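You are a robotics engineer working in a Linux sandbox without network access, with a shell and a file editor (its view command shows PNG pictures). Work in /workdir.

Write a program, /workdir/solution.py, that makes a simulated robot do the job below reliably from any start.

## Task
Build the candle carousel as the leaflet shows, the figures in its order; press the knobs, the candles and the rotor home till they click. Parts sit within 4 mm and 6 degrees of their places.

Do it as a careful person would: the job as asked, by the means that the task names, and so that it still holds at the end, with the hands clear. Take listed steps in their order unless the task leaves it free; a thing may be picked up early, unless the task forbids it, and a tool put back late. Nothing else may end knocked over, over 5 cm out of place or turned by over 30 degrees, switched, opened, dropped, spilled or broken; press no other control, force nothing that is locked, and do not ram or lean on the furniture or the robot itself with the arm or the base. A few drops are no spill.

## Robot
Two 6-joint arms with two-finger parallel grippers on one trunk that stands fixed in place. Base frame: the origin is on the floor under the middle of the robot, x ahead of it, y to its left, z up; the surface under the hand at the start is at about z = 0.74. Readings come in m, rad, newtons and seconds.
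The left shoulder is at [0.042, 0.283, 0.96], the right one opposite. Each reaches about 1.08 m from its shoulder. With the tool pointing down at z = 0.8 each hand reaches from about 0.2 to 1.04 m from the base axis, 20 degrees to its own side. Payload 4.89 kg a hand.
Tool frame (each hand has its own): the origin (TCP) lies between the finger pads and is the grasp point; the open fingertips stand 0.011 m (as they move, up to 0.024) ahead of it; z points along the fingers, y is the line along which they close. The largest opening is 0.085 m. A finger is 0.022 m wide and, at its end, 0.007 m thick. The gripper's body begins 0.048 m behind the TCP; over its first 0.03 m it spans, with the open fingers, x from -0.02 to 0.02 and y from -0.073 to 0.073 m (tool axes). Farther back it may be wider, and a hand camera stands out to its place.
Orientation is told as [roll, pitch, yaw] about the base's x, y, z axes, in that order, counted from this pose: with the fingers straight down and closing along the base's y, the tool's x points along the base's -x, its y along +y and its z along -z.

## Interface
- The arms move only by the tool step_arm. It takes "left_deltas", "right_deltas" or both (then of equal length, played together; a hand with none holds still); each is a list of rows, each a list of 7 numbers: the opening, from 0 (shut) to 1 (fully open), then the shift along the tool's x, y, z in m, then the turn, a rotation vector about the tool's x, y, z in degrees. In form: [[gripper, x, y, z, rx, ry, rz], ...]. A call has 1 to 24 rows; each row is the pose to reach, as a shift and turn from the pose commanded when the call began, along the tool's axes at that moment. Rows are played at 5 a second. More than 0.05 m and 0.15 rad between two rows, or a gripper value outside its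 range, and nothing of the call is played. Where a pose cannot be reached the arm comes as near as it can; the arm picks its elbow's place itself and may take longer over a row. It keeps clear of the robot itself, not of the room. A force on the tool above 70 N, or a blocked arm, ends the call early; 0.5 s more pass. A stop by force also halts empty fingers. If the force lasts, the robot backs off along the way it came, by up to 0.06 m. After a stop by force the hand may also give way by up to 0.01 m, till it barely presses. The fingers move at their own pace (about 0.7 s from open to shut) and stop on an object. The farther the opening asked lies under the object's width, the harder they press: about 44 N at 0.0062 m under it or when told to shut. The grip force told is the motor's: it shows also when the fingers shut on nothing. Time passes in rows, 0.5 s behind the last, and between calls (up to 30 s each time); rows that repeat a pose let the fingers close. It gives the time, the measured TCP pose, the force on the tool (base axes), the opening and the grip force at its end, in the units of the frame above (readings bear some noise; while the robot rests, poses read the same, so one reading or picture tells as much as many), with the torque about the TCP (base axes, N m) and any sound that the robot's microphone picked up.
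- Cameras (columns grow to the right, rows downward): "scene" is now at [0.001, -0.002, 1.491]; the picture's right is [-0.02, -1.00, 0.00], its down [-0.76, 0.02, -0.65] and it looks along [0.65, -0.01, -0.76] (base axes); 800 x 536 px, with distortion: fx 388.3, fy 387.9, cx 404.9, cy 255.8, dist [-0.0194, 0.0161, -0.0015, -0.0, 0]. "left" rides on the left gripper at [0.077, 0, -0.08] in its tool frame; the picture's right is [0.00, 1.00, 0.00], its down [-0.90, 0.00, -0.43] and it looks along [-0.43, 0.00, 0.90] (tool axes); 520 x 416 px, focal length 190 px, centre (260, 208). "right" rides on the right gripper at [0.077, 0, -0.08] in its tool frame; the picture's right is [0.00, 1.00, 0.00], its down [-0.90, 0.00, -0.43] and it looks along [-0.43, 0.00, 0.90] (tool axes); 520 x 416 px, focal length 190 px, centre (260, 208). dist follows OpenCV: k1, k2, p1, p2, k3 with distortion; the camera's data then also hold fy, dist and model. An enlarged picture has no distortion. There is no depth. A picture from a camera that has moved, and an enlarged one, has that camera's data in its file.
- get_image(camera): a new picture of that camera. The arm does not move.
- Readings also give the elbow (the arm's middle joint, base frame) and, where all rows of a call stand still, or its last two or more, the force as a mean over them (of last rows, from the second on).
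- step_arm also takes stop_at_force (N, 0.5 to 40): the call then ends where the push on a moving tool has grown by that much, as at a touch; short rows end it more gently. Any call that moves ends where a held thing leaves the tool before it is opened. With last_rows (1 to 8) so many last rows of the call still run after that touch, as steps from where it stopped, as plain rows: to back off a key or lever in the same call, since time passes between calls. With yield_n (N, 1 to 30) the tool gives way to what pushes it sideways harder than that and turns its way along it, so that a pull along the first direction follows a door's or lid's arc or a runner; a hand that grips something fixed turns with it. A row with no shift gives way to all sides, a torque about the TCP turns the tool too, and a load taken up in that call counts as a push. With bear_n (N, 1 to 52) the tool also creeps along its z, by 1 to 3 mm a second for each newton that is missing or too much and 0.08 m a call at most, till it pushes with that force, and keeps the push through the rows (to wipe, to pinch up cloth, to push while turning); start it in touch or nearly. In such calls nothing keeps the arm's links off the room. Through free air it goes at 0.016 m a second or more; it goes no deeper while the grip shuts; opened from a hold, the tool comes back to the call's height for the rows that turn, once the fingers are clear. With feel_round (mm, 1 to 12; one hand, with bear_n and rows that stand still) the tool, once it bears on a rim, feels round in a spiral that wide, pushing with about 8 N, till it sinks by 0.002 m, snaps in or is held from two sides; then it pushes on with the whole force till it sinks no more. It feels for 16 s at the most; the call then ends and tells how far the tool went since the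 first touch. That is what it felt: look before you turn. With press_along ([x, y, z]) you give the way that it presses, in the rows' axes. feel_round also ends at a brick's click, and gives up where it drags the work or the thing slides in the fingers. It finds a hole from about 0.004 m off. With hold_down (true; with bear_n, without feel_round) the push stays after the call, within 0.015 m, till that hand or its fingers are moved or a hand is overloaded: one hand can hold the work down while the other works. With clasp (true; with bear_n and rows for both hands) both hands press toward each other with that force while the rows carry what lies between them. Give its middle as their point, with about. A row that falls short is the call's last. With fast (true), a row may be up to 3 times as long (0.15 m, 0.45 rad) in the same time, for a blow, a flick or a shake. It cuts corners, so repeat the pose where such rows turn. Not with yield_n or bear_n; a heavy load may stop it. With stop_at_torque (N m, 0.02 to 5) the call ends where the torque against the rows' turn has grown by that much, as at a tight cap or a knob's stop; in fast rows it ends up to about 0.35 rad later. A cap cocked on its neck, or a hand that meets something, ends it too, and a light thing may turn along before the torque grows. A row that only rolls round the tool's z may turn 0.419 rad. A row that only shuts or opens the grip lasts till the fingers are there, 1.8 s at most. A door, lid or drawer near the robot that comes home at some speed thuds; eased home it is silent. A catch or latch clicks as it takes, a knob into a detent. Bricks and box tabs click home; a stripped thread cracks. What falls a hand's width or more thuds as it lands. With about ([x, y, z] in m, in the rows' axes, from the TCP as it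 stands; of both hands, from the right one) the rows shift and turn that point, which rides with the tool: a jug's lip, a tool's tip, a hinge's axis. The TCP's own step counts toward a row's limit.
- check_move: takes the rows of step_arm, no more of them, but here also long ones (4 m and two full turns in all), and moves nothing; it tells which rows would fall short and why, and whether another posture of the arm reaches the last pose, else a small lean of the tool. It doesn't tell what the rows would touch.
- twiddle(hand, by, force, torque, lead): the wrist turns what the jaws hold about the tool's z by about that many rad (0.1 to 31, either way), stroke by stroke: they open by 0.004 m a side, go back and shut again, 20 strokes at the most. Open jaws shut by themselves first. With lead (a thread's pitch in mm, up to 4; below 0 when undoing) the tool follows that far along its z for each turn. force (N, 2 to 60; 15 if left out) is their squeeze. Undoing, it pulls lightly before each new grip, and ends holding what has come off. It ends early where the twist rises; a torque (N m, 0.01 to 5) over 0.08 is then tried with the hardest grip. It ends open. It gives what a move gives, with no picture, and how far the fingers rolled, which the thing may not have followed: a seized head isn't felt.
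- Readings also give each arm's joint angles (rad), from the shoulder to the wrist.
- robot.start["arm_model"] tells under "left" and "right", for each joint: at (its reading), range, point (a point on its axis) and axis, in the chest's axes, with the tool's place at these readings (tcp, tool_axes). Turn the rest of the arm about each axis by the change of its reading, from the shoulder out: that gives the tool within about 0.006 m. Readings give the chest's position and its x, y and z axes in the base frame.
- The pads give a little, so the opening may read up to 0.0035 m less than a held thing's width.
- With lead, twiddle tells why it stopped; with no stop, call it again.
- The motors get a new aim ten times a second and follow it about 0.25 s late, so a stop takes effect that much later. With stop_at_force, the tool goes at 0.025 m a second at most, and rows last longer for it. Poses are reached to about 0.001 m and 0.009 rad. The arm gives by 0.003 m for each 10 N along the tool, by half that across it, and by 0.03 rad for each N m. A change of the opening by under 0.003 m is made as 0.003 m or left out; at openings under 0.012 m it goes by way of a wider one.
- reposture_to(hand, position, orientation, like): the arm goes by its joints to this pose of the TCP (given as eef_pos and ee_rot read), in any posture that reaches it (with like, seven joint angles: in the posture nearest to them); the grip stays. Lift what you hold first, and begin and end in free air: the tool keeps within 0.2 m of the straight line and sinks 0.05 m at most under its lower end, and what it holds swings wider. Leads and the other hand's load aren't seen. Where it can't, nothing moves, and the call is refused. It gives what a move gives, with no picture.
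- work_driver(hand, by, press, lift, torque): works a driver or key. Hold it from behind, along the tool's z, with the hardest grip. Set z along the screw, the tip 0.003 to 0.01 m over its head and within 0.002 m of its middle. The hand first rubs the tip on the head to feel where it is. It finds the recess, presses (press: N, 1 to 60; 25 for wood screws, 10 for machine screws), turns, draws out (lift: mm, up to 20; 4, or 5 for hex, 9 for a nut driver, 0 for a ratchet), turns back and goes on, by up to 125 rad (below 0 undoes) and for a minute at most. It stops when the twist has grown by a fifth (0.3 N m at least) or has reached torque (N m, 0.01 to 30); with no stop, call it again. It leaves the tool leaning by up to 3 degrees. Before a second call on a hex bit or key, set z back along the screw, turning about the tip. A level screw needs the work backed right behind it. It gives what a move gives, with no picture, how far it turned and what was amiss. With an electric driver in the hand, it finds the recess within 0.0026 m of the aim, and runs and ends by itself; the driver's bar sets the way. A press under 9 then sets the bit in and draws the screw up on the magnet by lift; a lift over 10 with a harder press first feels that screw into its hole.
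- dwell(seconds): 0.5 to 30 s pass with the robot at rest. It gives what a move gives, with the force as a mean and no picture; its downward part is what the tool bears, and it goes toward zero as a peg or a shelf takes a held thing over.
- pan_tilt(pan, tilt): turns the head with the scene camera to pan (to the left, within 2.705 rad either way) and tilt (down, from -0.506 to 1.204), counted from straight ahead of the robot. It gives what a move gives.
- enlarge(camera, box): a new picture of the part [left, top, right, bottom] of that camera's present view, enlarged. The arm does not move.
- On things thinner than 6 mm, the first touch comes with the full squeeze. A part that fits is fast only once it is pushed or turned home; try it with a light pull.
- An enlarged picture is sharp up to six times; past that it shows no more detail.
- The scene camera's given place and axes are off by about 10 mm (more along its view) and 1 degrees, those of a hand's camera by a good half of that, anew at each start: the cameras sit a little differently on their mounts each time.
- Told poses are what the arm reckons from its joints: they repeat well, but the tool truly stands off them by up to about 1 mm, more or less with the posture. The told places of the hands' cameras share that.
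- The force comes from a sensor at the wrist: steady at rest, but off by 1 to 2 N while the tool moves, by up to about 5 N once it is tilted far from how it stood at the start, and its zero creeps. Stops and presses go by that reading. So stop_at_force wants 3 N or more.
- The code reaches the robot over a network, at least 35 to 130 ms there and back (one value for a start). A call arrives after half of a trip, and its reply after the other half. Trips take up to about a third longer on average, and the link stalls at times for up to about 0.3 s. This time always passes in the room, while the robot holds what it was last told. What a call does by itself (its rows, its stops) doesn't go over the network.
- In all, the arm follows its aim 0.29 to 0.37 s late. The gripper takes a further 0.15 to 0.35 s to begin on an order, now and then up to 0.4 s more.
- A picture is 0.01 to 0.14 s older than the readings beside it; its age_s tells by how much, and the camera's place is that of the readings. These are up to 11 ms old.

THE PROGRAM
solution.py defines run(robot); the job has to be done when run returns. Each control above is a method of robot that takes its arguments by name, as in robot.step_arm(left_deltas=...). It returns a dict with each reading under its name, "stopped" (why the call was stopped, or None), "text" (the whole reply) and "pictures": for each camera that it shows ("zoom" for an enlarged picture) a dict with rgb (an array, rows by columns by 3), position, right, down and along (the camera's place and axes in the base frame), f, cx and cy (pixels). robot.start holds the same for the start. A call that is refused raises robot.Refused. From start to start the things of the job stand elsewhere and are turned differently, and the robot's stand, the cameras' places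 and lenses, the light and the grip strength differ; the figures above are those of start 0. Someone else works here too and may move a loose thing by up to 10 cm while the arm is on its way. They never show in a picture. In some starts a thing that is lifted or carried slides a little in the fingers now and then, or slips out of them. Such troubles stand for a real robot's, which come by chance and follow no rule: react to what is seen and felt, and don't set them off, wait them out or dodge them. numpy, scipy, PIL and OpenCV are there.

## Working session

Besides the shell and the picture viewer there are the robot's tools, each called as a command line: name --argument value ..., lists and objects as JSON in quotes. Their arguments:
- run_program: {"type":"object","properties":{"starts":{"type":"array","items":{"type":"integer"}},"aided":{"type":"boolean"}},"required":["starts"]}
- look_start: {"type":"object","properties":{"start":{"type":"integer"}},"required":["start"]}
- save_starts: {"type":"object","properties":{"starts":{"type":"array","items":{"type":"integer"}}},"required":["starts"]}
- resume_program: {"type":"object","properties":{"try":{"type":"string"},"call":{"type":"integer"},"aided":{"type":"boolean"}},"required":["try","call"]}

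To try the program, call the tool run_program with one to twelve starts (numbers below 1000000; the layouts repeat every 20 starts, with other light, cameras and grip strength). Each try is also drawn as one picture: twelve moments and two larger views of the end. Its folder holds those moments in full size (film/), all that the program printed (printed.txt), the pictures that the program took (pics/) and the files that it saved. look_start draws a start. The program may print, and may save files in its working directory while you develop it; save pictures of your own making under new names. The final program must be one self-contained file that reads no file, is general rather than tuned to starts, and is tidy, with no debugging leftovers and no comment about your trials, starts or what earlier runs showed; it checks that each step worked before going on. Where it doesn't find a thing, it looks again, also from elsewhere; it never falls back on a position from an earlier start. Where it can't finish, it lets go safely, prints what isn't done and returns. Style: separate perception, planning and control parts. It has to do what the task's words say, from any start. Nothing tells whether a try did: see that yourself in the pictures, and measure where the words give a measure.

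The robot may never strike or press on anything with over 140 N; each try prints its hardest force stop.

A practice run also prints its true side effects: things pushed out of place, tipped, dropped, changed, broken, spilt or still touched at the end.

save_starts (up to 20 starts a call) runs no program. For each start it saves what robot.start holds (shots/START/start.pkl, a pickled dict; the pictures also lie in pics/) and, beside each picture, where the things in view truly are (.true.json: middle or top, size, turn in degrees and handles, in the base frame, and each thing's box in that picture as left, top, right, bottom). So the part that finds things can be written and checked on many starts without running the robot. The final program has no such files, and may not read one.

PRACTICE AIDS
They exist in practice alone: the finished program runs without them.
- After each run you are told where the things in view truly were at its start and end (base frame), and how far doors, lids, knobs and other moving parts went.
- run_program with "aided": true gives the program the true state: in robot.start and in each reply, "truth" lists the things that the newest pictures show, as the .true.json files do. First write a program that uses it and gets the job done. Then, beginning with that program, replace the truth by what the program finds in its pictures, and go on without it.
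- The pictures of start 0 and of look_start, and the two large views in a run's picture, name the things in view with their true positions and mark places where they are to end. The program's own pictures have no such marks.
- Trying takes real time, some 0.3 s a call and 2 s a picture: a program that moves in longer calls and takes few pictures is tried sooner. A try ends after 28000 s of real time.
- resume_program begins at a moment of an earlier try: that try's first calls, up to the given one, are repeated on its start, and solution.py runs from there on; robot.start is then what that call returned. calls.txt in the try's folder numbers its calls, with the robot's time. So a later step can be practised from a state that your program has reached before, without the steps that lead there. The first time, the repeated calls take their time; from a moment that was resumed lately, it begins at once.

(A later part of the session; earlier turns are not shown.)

```bash
cd /workdir && wc -l src/*.py && cat src/scene.py
```

```text
   160 src/arm.py
   128 src/fallen.py
   105 src/geometry.py
   106 src/job.py
    66 src/kinematics.py
    32 src/leaflet.py
   169 src/parts.py
   628 src/planner.py
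   481 src/scene.py
   274 src/search.py
   174 src/shapes.py
   520 src/skills.py
   312 src/vision.py
  3155 total
from fallen import *
# ======================================================================================
# Perception, part 4: keeping track of the build, the loose parts and what a hand holds.
# ======================================================================================

SEEN, MISSING = 0.5, 0.35
ROLLING_REACH, KIT_REACH = 0.25, 0.55
KNOB_ON_SHOULDER = 111 * DEG


def drift(kind, first, second):
    """How far a thing's ends (and, unless it is round, a point aside) lie apart in two poses."""
    ends = np.array([0 * UP, kind.height * UP] + [(0.02 if kind.wheel else kind.radius, 0, 0)] * bool(kind.symmetry))
    return np.linalg.norm(transform(first, ends) - transform(second, ends), axis=1).max()


def is_in_view(thing, views, others):
    return sum(len(view.outline(thing.kind, thing.pose, others)[0]) for view in views) >= 25


def is_mostly_hidden(thing, view, others):
    return 2 * len(view.outline(thing.kind, thing.pose, others)[0]) < len(view.outline(thing.kind, thing.pose)[0])


def measure_resting(part, views, others, floor):
    """Measures a loose part from close by; a tall one may lean, and one that has fallen may be propped up."""
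    pose, kind = part.pose, part.kind
    place = upright(np.r_[part.middle[:2], floor], heading(pose[:3, 2]))
    rests = [lying_pose(kind)] + [leaning_pose(KNOB, KNOB_ON_SHOULDER)] * (kind is KNOB)
    if lies(pose) and min(drift(kind, place @ rest, pose) for rest in rests) < 6 * MM:
        yaws = np.arange(8 if kind is KNOB else 1) * np.pi / 4
        starts = [place @ upright((0, 0, 0), yaw) @ rest for rest in rests for yaw in yaws]
        leans = [unit(np.cross(pose[:3, 2], UP)) * 0.4 * MM / kind.height]
    elif lean_of(pose) > 3 * DEG:
        starts, leans = [pose], np.eye(3)[:2] * 2 * DEG
    else:
        starts, leans = [pose], np.eye(3)[:2] * (0.5 if kind in (SPINDLE, POST, CANDLE) else 0.05) * DEG
    sightings = []
    for reach in (6 * MM, 14 * MM):
        if all(seen.quality < 0.7 for seen in sightings):
            sightings += [sharpen(Thing(kind, start), views, reach, others, turn_known=False) for start in starts]
    part = max(sightings, key=lambda seen: seen.quality)
    return fit(part, views, np.vstack([table_freedom(part, MM), turns(part.pose, part.middle, *leans)]), others=others)


def measure_seated(part, views, others, proud, sway):
    """Measures a built part, which may be turned and, if `proud`, not be down; a tall one's top may be `sway` off."""
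    kind, pose, foot = part.kind, part.pose, part.pose[:3, 3]
    x, y, z = pose[:3, :3].T
    if kind in (SPINDLE, POST):
        swing = 2 * MM / kind.height
        sweeps = [(row, round(sway / (2 * MM))) for row in turns(pose, foot, x * swing, y * swing)]
        pose = best_aligned(kind, pose_grid(pose, *sweeps), views, 2 * MM, others, pull=3)[1]
    elif kind is TURNTABLE and not proud:
        sweeps = zip(np.vstack([shifts(x * MM, y * MM), turns(pose, foot, x * 1.3 * DEG, y * 1.3 * DEG)]), (1, 1, 6, 6))
        pose = best_aligned(kind, pose_grid(pose, *sweeps), views, MM, others, pull=3)[1]
    else:
        sweeps = zip(shifts(x * MM, y * MM, z * MM), (2, 2, 8 * proud))
        pose = best_aligned(kind, pose_grid(shifted(pose, z * 5 * MM * proud), *sweeps), views, MM, others, pull=3)[1]
    lean = {TURNTABLE: 2.0, BEARING: 0.1}.get(kind, 1.0) * DEG
    freedom = np.vstack([shifts(x * 0.5 * MM, y * 0.5 * MM, z * (0.5 if proud else 0.05) * MM),
                         turns(pose, pose[:3, 3], x * lean, y * lean, z * (3 if kind.symmetry else 0.01) * DEG)])
    return fit(Thing(kind, pose), views, freedom, slack=2.5 * MM, others=others)


def measure_tipped(turntable, place, views, others):
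    """Measures the turntable, which tips and turns at the lightest touch, most exactly at the peg at this place."""
    pose = turntable.pose
    pivot, outward = transform(pose, -UP * 12 * MM), unit(pose[:3, :3] @ (place * (1, 1, 0)))
    onward = np.cross(pose[:3, 2], outward)
    ways = np.vstack([turns(pose, pivot, onward * 0.7 * DEG, outward * 0.8 * DEG), shifts(outward * MM, onward * MM)])
    start = best_aligned(TURNTABLE, pose_grid(pose, *zip(ways, (10, 4, 2, 1))), views, 0.7 * MM, others, pull=10)[1]
    freedom = np.vstack([ways * [[5], [4], [1], [1]], shifts(UP * 0.3 * MM), turns(pose, pivot, pose[:3, 2] * 2 * DEG)])
    seen = fit(turntable, views, freedom, start, MM, others)
    peg = seen.pose @ upright(place)
    start = best_aligned(PEG, pose_grid(peg, (shifts(onward * 0.5 * MM)[0], 10)), views, 0.5 * MM, others, pull=10)[1]
    found = fit(Thing(PEG, peg), views, shifts(onward * 3 * MM, outward * 0.3 * MM, UP * 0.2 * MM), start, MM, others)
    if found.quality > SEEN:
        yaw = (found.pose - peg)[:3, 3] @ onward / np.hypot(*place[:2])
        seen.pose = seen.pose @ upright((0, 0, 0), yaw)
        seen.pose[:3, 3] += found.pose[:3, 3] - transform(seen.pose, place)
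    return seen


def keeled_bearing(seat, views):
    """The pose of a bearing that is tipped up in its ring, toward where the views show spindle and turntable."""
    pivot = make_pose(transform(seat, BEARING.middle) + UP * 3 * MM)
    swings = np.vstack([circle(lean, 0, 6 * lean) for lean in range(12, 42)]) * DEG
    poses = np.array([pivot @ make_pose(axes=turn(swing)) @ make_pose(-BEARING.middle) for swing in swings])
    total, count = colour_sums("white", poses[:, None, :3, 3] + poses[:, None, :3, 2] * np.c_[0.07:0.18:0.01], views)
    disc = make_pose(np.add(SPINDLE_STEP.place, TURNTABLE_STEP.place) * MM)
    return poses[np.argmax(np.mean(total / (count + 1), axis=1) + colour_scores(TURNTABLE, poses @ disc, views))]


def settled_in_hand(part, grasp_point):
    """A part's pose in the tool's frame once the pads have turned it flush and centred it."""
    closing = part.pose[1, :3]
    flush = unit(closing * ((0, 0, 1) if abs(closing[2]) > 0.7 else (part.kind is not CROSSBAR, 1, 0)))
    axes = part.pose[:3, :3] @ turn(np.cross(flush, closing))
    return make_pose(transform(part.pose, grasp_point) * (1, 0, 1) - axes @ grasp_point, axes)


def measure_gripped(load, view):
    """Measures a part (given in the tool's frame) that the pads have shut on, but not yet lifted."""
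    part = Thing(load.kind, view.tool @ load.pose)
    _, y, z, pivot = view.tool[:3].T
    spin = 4 * DEG if part.kind.wheel else 0.2 * DEG
    freedom = np.vstack([shifts(np.cross(y, UP) * 0.5 * MM, y * 0.3 * MM, z * 0.3 * MM, UP * 0.2 * MM),
                         turns(part.pose, pivot, y * 0.2 * DEG, np.cross(y, UP) * 0.2 * DEG),
                         turns(part.pose, part.middle, UP * spin)])
    seen = fit(part, [view], freedom, slack=2 * MM)
    return Thing(load.kind, inverse(view.tool) @ seen.pose, seen.quality)


def measure_held(load, view):
    """Measures a carried part (given in the tool's frame), which may have slid, swung and spun between the pads."""
    part, (x, y, z, pivot) = Thing(load.kind, view.tool @ load.pose), view.tool[:3].T
    pivot = pivot + 12 * MM * z

    def refined(start, play):
        freedom = np.vstack([shifts(x * play, y * 0.1 * MM, z * play),
                             turns(start, pivot, x * 0.2 * DEG, y * play / 0.03, z * 0.2 * DEG),
                             turns(start, part.middle, start[:3, 2] * part.kind.wheel * play / 0.02)])
        return fit(part, [view], freedom, start)

    swing = np.clip(1.2 * MM / np.linalg.norm(part.cloud - pivot, axis=1).max(), 0.5 * DEG, 3 * DEG)
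    ways, start = np.vstack([shifts(x * MM, z * MM), turns(part.pose, pivot, y * swing)]), part.pose
    if part.kind.wheel:
        sweeps = zip([*2 * ways, np.r_[0, 0, 0, start[:3, 2] * 1.5 * DEG]], (1, 5, 3, 15))
        start = best_aligned(part.kind, pose_grid(start, *sweeps), [view], 2 * MM, pull=5)[1]
    start = best_aligned(part.kind, pose_grid(start, *zip(ways, (8, 12, 8))), [view], 1.2 * MM, pull=5)[1]
    still, slid = refined(part.pose, 0.25 * MM), refined(start, 2 * MM)
    seen = slid if slid.quality > still.quality + 0.15 else still
    if load.kind is CROSSBAR:
        seen = fit(seen, [view], turns(seen.pose, pivot, y * 2 * DEG))
    return Thing(load.kind, inverse(view.tool) @ seen.pose, seen.quality)


class Scene:
    """What is known of the table: the base, the parts built onto it (by step), the loose parts and the rest.

    checked: the built steps whose parts have been seen to be home; lost: parts where they were last known to be;
    headroom: how tall those may stand, till they have been looked for; refuted: where close views showed no part;
    bystanders: where there was clutter while no part was missing.
    """

    def __init__(self, base):
        self.base, self.floor = base, base.pose[2, 3]
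        self.built, self.pressed, self.checked, self.loose = {}, {}, set(), []
        self.lost, self.refuted, self.headroom, self.reach = [], [], 0.0, ROLLING_REACH
        self.rack, self.stands = None, []
        self.clutter = self.places = np.zeros((0, 3))
        self.bystanders = cKDTree(self.clutter[:, :2])

    @property
    def open_steps(self):
        return [step for step in LEAFLET if step not in self.built or step.clicks and step not in self.pressed]

    @property
    def front(self):
        """The way from the base toward the robot."""
        return unit(self.base.middle * (-1, -1, 0))

    @property
    def figures(self):
        return [step for step in FIGURE_STEPS if step in self.built]

    @property
    def is_keeled_over(self):
        return TURNTABLE_STEP in self.built and lean_of(self.built[SPINDLE_STEP].pose) > 10 * DEG

    @property
    def racked(self):
        return [part for part in self.loose if self.rack and not lies(part.pose)
                and RACK.hull.distance(transform(inverse(self.rack.pose), part.pose[:3, 3])) < 0]

    @property
    def things(self):
        return [self.base, *self.built.values(), *self.loose, *self.stands, *([self.rack] if self.rack else [])]

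    @property
    def build_cloud(self):
        return np.vstack([thing.cloud for thing in (self.base, *self.built.values())])

    @property
    def wanted(self):
        """The kinds of the parts that are still to be built in, but whose place is not known."""
        known = Counter(part.kind for part in self.loose)
        return list((Counter(step.kind for step in LEAFLET if step not in self.built) - known).elements())

    def near(self, point, reach, *besides):
        return [thing for thing in self.things if thing not in besides
                and np.linalg.norm((thing.middle - point)[:2]) < reach + thing.kind.radius]

    def obstacles(self, *besides, sway=True):
        """Points on everything; a free spindle counts with all the room that it may sway in, or else as upright."""
        things = [thing for thing in self.things if thing not in besides]
        if SPINDLE_STEP in self.built and CROSSBAR_STEP not in self.built and not self.is_keeled_over:
            things = [thing for thing in things if sway or thing is not self.built[SPINDLE_STEP]]
            things.append(Thing(SWAY if sway else SPINDLE, self.seat(SPINDLE_STEP)))
        if self.figures == FIGURE_STEPS:
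            things.append(Thing(ROUND, self.built[TURNTABLE_STEP].pose))
        return cKDTree(np.vstack([self.clutter, *(thing.cloud for thing in things)]))

    # ---- the build

    def seat(self, step):
        """Where a step's part belongs, given how its host stands; the first figure's peg is to face the front."""
        host = self.built[step.host] if step.host else self.base
        seat = host.pose @ upright(np.array(step.place) * MM)
        if step is TURNTABLE_STEP:
            return seat @ upright((0, 0, 0), heading(self.front @ seat[:3, :3]) - heading(FIGURE_STEPS[0].place))
        return make_pose(seat[:3, 3], self.base.pose[:3, :3]) if step is SPINDLE_STEP else seat

    def move(self, host, pose):
        """Moves the base (host None) or a built part, with all that it carries."""
        thing = self.built[host] if host else self.base
        change = pose @ inverse(thing.pose)
        thing.pose = pose
        for step, part in self.built.items():
            if step.host is host:
                self.move(step, change @ part.pose)

    def undo(self, host):
        """Strikes a step from the built ones and gives its part; the parts that rest on it count as lost."""
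        for step in [step for step in self.built if step.host is host]:
            self.lose(self.undo(step))
        self.pressed.pop(host, None)
        self.checked.discard(host)
        return self.built.pop(host)

    def measure_base(self, views):
        """Measures the base anew; tells whether it was found, or None if the views do not show its place."""
        views = [view for view in views if view.shows(view.project(self.base.cloud)).mean() > 0.5]
        others = self.near(self.base.middle, 0.15, self.base)
        if not is_in_view(self.base, views, others):
            return None
        seen = sharpen(self.base, views, 4 * MM, others)
        if seen.quality > SEEN:
            self.move(None, seen.pose)
        return bool(seen.quality > SEEN)

    def measure_built(self, step, views, proud=False):
        """Measures a built part anew; tells whether it was found, or None if the views leave that open."""
        part, sway = self.built[step], (28 if step is SPINDLE_STEP else 8 if proud else 2) * MM
        others = self.near(self.base.middle, 0.15, part)
        if step in POST_STEPS or step is SPINDLE_STEP and CROSSBAR_STEP in self.built:
            part, sway = Thing(part.kind, self.seat(step)), 2 * MM
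        elif step is not SPINDLE_STEP:
            self.sink(step)
        if not is_in_view(part, views, others):
            return None
        if part.kind.wheel:
            self.move(step, self.turned(step, views, others))
        seen = measure_seated(part, views, others, proud, sway)
        if seen.quality > SEEN:
            self.move(step, seen.pose)
            return True
        glimpsed = seen.quality > MISSING and (step in self.checked or likeness(seen, views) > 0.05)
        return None if glimpsed or self.is_captive(step) else False

    def measure_peg(self, step, views):
        """Measures the turntable for a figure's step; gives how high that peg is tipped, or None if it is not seen."""
        turntable, place = self.built[TURNTABLE_STEP], np.array(step.place) * MM
        seen = measure_tipped(turntable, place, views, self.near(turntable.middle, 0.15, turntable))
        if seen.quality < MISSING:
            return None
        self.move(TURNTABLE_STEP, seen.pose)
        return seen.pose[2, :2] @ place[:2]

    def turned(self, step, views, others):
        """The turntable's or the rotor's pose after it may have turned by itself; figures tell by how much."""
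        part = self.built[step]
        figures = [figure for figure in self.built if figure.host is step]
        if not figures:
            pose = aligned(part.kind, part.pose, views, 3 * MM, others, turn_known=False)
            return nearest_turn(Thing(part.kind, pose), part.pose)
        poses = np.array([part.pose @ upright((0, 0, 0), yaw) for yaw in np.arange(0, 360, 2) * DEG])
        scores = sum(colour_scores(figure.kind, poses @ upright(np.array(figure.place) * MM), views)
                     for figure in figures)
        return poses[ndimage.gaussian_filter1d(scores, 3, mode="wrap").argmax()]

    def is_home(self, step):
        """Whether a built part is down on its seat and stands straight on it; a figure may have ridden on a little."""
        error, play = inverse(self.seat(step)) @ self.built[step].pose, 2 if step in FIGURE_STEPS else 1
        return np.hypot(*error[:2, 3]) < 3 * MM * play and error[2, 3] < 2.5 * MM * play and lean_of(error) < 7 * DEG

    def is_captive(self, step):
        """Whether a part is known to be home, and cannot leave its seat unless the spindle or the crossbar does."""
        if step in (SPINDLE_STEP, TURNTABLE_STEP):
            return CROSSBAR_STEP in self.checked
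        return step in self.checked and SPINDLE_STEP in self.built and (step is BEARING_STEP or step in FIGURE_STEPS)

    def off_axis(self, step):
        """How far a built part's middle stands from the base's axis."""
        return np.hypot(*transform(inverse(self.base.pose), self.built[step].middle)[:2])

    def find_base(self, views):
        """Finds the base anew after it has been moved; tells whether it did."""
        base = find_part(BASE, views, self.floor, self.stands)
        if base:
            self.move(None, nearest_turn(base, self.base.pose))
        return bool(base)

    def stand_spindle(self, bearing_pose):
        """Takes the bearing to have this pose, with the spindle straight in it."""
        self.move(BEARING_STEP, bearing_pose)
        self.move(SPINDLE_STEP, bearing_pose @ make_pose(np.array(SPINDLE_STEP.place) * MM))

    def find_keeled(self, views):
        """Looks whether the spindle has keeled over with its bearing, till the turntable's rim met the base."""
        if TURNTABLE_STEP not in self.built or CROSSBAR_STEP in self.built:
            return False
        before = {step: part.pose for step, part in self.built.items()}
        self.stand_spindle(keeled_bearing(self.seat(BEARING_STEP), views))
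        if self.measure_built(SPINDLE_STEP, views) and self.measure_built(TURNTABLE_STEP, views):
            return True
        for step, pose in before.items():
            self.built[step].pose = pose
        return False

    def find_seated(self, step, lost, views):
        """Looks whether a lost part is on this step's seat after all; if so, it counts as built."""
        seat = self.seat(step)
        spin = heading((inverse(seat) @ lost.pose)[:3, 0]) * step.kind.wheel
        part = self.built[step] = Thing(step.kind, seat @ upright((0, 0, 0), spin))
        if self.measure_built(step, views, proud=True) and self.is_home(step) and likeness(part, views) > 0.15:
            self.settle(step)
            self.lost.remove(lost)
        else:
            del self.built[step]

    def review_build(self, views):
        """Measures the built parts anew; those that are not home count as loose, or as lost if they are not seen."""
        for step in LEAFLET:
            if step not in self.built:
                if step.kind in self.wanted and self.last_seen(step.kind) and step.host in (None, *self.built):
                    self.find_seated(step, self.last_seen(step.kind)[0], views)
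            elif step in (SPINDLE_STEP, TURNTABLE_STEP) or not self.is_captive(step):
                found = self.measure_built(step, views, proud=step not in self.checked)
                if not found and step is SPINDLE_STEP and self.find_keeled(views):
                    found = True
                if found and (step in self.checked or self.is_home(step)):
                    self.settle(step)
                elif found is False:
                    self.lose(self.undo(step))
                elif found and not self.pressed.get(step):
                    self.loose.append(self.undo(step))

    def sink(self, step):
        """Takes a part to be exactly as high as its seat."""
        seat, pose = self.seat(step), self.built[step].pose
        self.move(step, shifted(pose, -seat[:3, 2] * (inverse(seat) @ pose)[2, 3]))

    def settle(self, step):
        """Notes that a part has been seen to be home; then no loose one can be in its place."""
        self.sink(step)
        self.checked.add(step)
        for part in self.in_the_way(step):
            self.loose.remove(part)
            self.lose(part)

    def in_the_way(self, step):
        """The loose parts of a step's kind that stand on its seat."""
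        middle = transform(self.seat(step), step.kind.middle)
        return [part for part in self.loose_ones(step.kind) if np.linalg.norm(part.middle - middle) < 15 * MM]

    # ---- the table

    @staticmethod
    def mask(views, things, bare=()):
        for view in views:
            view.mask(things, bare)

    def mask_alike(self, views, kind):
        alike = [thing for thing in self.things if thing.kind.colour == kind.colour]
        self.mask(views, alike, [part for part in self.built.values() if part.kind is TURNTABLE])

    def correct(self, part, pose):
        """Takes a loose part to have this pose; if it stands in the rack, all else there is off as much."""
        shift = (pose - part.pose)[:3, 3] * (1, 1, 0)
        for thing in (self.rack, *self.racked) if part in self.racked else ():
            thing.pose = shifted(thing.pose, shift)
        part.pose = pose

    def lose(self, part):
        self.lost.append(part)
        self.headroom = max(self.headroom, RACK.height + part.kind.length)

    def take_stock(self, views):
        """Brings everything on the table up to date, from views that cover it; gives the lost parts that it found."""
        self.mask(views, [])
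        grid, on_table = table_top(views, self.floor)
        self.stands = find_stands(views, grid, on_table, self.stands)
        self.mask(views, [self.base, *self.built.values(), *self.stands])
        self.find_rack(views)
        there = [part for part in self.loose
                 if not self.refutals(part.middle) and (part in self.racked or self.is_still_there(part, views))]
        self.lost, self.loose = self.lost + [part for part in self.loose if part not in there], list(there)
        for kind in sorted(self.wanted, key=lambda kind: -kind.length):
            self.loose += filter(None, [self.search(kind, views)])
        self.mask(views, self.things)
        self.places = grid[::4, ::4][ndimage.binary_erosion(on_table, iterations=24)[::4, ::4]]
        clutter = find_clutter(views, grid, on_table)
        known = cKDTree(np.vstack([thing.cloud[:, :2] for thing in (self.base, *self.built.values(), *self.loose)]))
        self.clutter, self.headroom = clutter[known.query(clutter[:, :2])[0] > 10 * MM], 0.0
        if not (self.lost or self.wanted):
            self.bystanders = cKDTree(self.clutter[:, :2])
        return [part for part in self.loose if part not in there and self.last_seen(part.kind)]

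    def loose_ones(self, kind):
        return [part for part in self.loose if part.kind is kind]

    def last_seen(self, kind):
        return [part for part in self.lost if part.kind is kind]

    def refutals(self, points):
        return sum(np.linalg.norm(points - place, axis=-1) < 15 * MM for place in self.refuted)

    def fall_places(self, kind):
        """Where parts of a kind were lost, but for those that were just not found where they seemed to rest."""
        return [part.middle[:2] for part in self.last_seen(kind) if not self.refutals(part.middle)]

    def odds(self, kind, points):
        """How likely it is that what looks like a part is one: less so far from the base, or from where it fell."""
        beyond = np.maximum(np.linalg.norm(points - self.base.middle, axis=-1) - KIT_REACH, 0)
        rolled = [np.linalg.norm(points[..., :2] - place, axis=-1) for place in self.fall_places(kind)]
        doubts = self.refutals(points) + (self.bystanders.query(points[..., :2])[0] < 7 * MM)
        return np.exp(-beyond / 0.15 - np.min(rolled or 0, axis=0) / 0.7) * 0.6 ** doubts

    def search(self, kind, views):
        """Looks for a part all over the table, or, if one of its kind has fallen, around there."""
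        lost, places, area = self.last_seen(kind), self.fall_places(kind), WORK_AREA
        if places:
            area = np.clip([np.min(places, axis=0) - self.reach, np.max(places, axis=0) + self.reach], *WORK_AREA)
        self.mask(views, self.things)
        odds = functools.partial(self.odds, kind)
        resting = find_part(kind, views, self.floor, self.stands, area, odds)
        if resting and not lost:
            return resting
        self.mask_alike(views, kind)
        hints = [part.pose for part in lost
                 if all(drift(kind, part.pose, thing.pose) > 10 * MM for thing in self.things)]
        found = filter(None, (resting, find_fallen(kind, views, self.floor, self.things, area, odds, hints)))
        return max(found, key=lambda part: merit(part, views) * odds(part.middle), default=None)

    def confirm(self, part, views):
        """Measures a part that has fallen or may have rolled, in close views; it is lost if they do not show it."""
        if not views:
            return
        self.loose.remove(part)
        self.mask_alike(views, part.kind)
        area = part.middle[:2] + np.c_[-1, 1].T * (part.kind.length / 2 + 0.02)
        seen = (best_way_round(part, views, self.floor, self.things)
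                or find_fallen(part.kind, views, self.floor, self.things, area))
        if seen:
            self.loose.insert(0, seen)
            self.refuted = [place for place in self.refuted if np.linalg.norm(place - seen.middle) > 20 * MM]
        else:
            self.lost += [] if self.last_seen(part.kind) else [part]
            self.refuted.append(part.middle)

    def close_search(self):
        """Forgets where the parts were lost that have been found; the others will be looked for farther off."""
        self.lost = [part for part in self.lost if part.kind in self.wanted]
        self.reach = self.reach + 0.25 if self.lost else ROLLING_REACH

    def is_still_there(self, thing, views):
        return sharpen(thing, views, 3 * MM, self.near(thing.middle, 0.2, thing)).quality > 0.6

    def find_rack(self, views):
        if self.rack and self.is_still_there(self.rack, views):
            return
        rack = find_part(RACK, views, self.floor, self.stands)
        if rack and self.rack:
            for part in self.racked:
                part.pose = rack.pose @ inverse(self.rack.pose) @ part.pose
        elif rack:
            self.loose += [Thing(kind, rack.pose @ upright(np.r_[place, RACK_FLOOR] * MM))
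                           for kind in (SPINDLE, POST, CANDLE) for place in RACK_PLACES[kind.name]]
        self.rack = rack or self.rack
```

```bash
cd /workdir && cat src/job.py
```

```text
from skills import *
# ======================================================================================
# The job: the leaflet step by step, with a fresh look at everything whenever a step fails.
# ======================================================================================

TRIES_PER_STEP, TOLERANCE = 10, 4 * MM

# How far off the base's axis the rotor may stand without being set right, try by try.
ROTOR_PLAYS = np.array([3, 3, 3.4, 3.4, 3.7, 3.7]) * MM


class Job(Builder):
    @property
    def working_arm(self):
        return max(self.arms, key=lambda arm: (bool(arm.load), not arm.parked))

    @property
    def open_steps(self):
        return self.scene.open_steps if self.ready else LEAFLET

    def inspect(self, arm):
        """Looks at the build from all round and strikes the steps whose parts are not home; gives the views."""
        scene = self.scene
        for _ in range(2):
            views = self.look_around(arm, scene.build_cloud, INSPECTION_LOOKS)
            if scene.measure_base(views):
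                scene.review_build(views)
                self.just_inspected = True
                return views
            scene.find_base(self.look_about(arm, scene.base.middle, 0.22))
        raise Trouble("the base was not found")

    def recover(self, trouble):
        """Takes a fresh look at the build and, unless a part is in hand, at the table."""
        arm, scene = self.working_arm, self.scene
        if isinstance(trouble, Slip):
            scene.lose(trouble.part)
            scene.lose(Thing(trouble.part.kind, arm.taken_from))
            arm.set_fingers(arm.load_width + RELEASE_PLAY)
            arm.target = None
        for each in self.arms:
            each.give_up_target()
        arm.misses += 1
        self.draw_back(arm)
        views = self.look_about(arm, trouble.part.middle, 0.15) if trouble.part else []
        views += self.inspect(arm)
        if scene.is_keeled_over:
            if arm.load:
                self.put_away(arm)
            views = self.inspect(self.right_spindle())
            if scene.is_keeled_over:
                raise Trouble("the spindle has keeled over")
        if not arm.load and (scene.wanted or trouble.part):
            for part in scene.take_stock(views + self.survey()):
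                scene.confirm(part, self.look_closely(part))
            scene.close_search()

    def look_closely(self, part):
        """Views of a part from all round, by the arm on its side."""
        arm = max(self.arms, key=lambda arm: arm.kinematics.side * part.middle[1])
        return self.look_around(arm, part.cloud, CLOSE_LOOKS)

    def work(self):
        """Builds till an inspection finds all parts home, or till a step has failed too often."""
        failures, trouble = Counter(), None
        while max(failures.values(), default=0) < TRIES_PER_STEP:
            try:
                if not self.ready:
                    self.get_ready()
                elif trouble:
                    self.recover(trouble)
                while self.open_steps:
                    self.build(self.open_steps[0])
                self.inspect(self.working_arm)
                for play in ROTOR_PLAYS:
                    if not self.open_steps and self.scene.off_axis(ROTOR_STEP) > play:
                        self.inspect(self.right_rotor())
                if not self.open_steps:
                    return
                raise Trouble("not all parts are home")
            except Trouble as newest:
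                print(f"Trouble: {newest}.")
                failures[next(iter(self.open_steps), None)] += 1
                trouble = newest

    def finish(self):
        """Sets down what is still in hand, takes both hands clear, and tells what is left to do."""
        for arm in self.arms * 3:
            try:
                if arm.load:
                    self.put_away(arm)
                self.park(arm)
            except Trouble as trouble:
                print(f"Trouble: {trouble}.")
        if self.open_steps:
            print(f"Not done: {', '.join(step.kind.name for step in self.open_steps)}.")
        elif self.scene.off_axis(ROTOR_STEP) > TOLERANCE:
            print("Not done: centring the rotor.")
        else:
            print("The carousel is built.")


def run(robot):
    job = Job(robot)
    job.work()
    job.finish()
```

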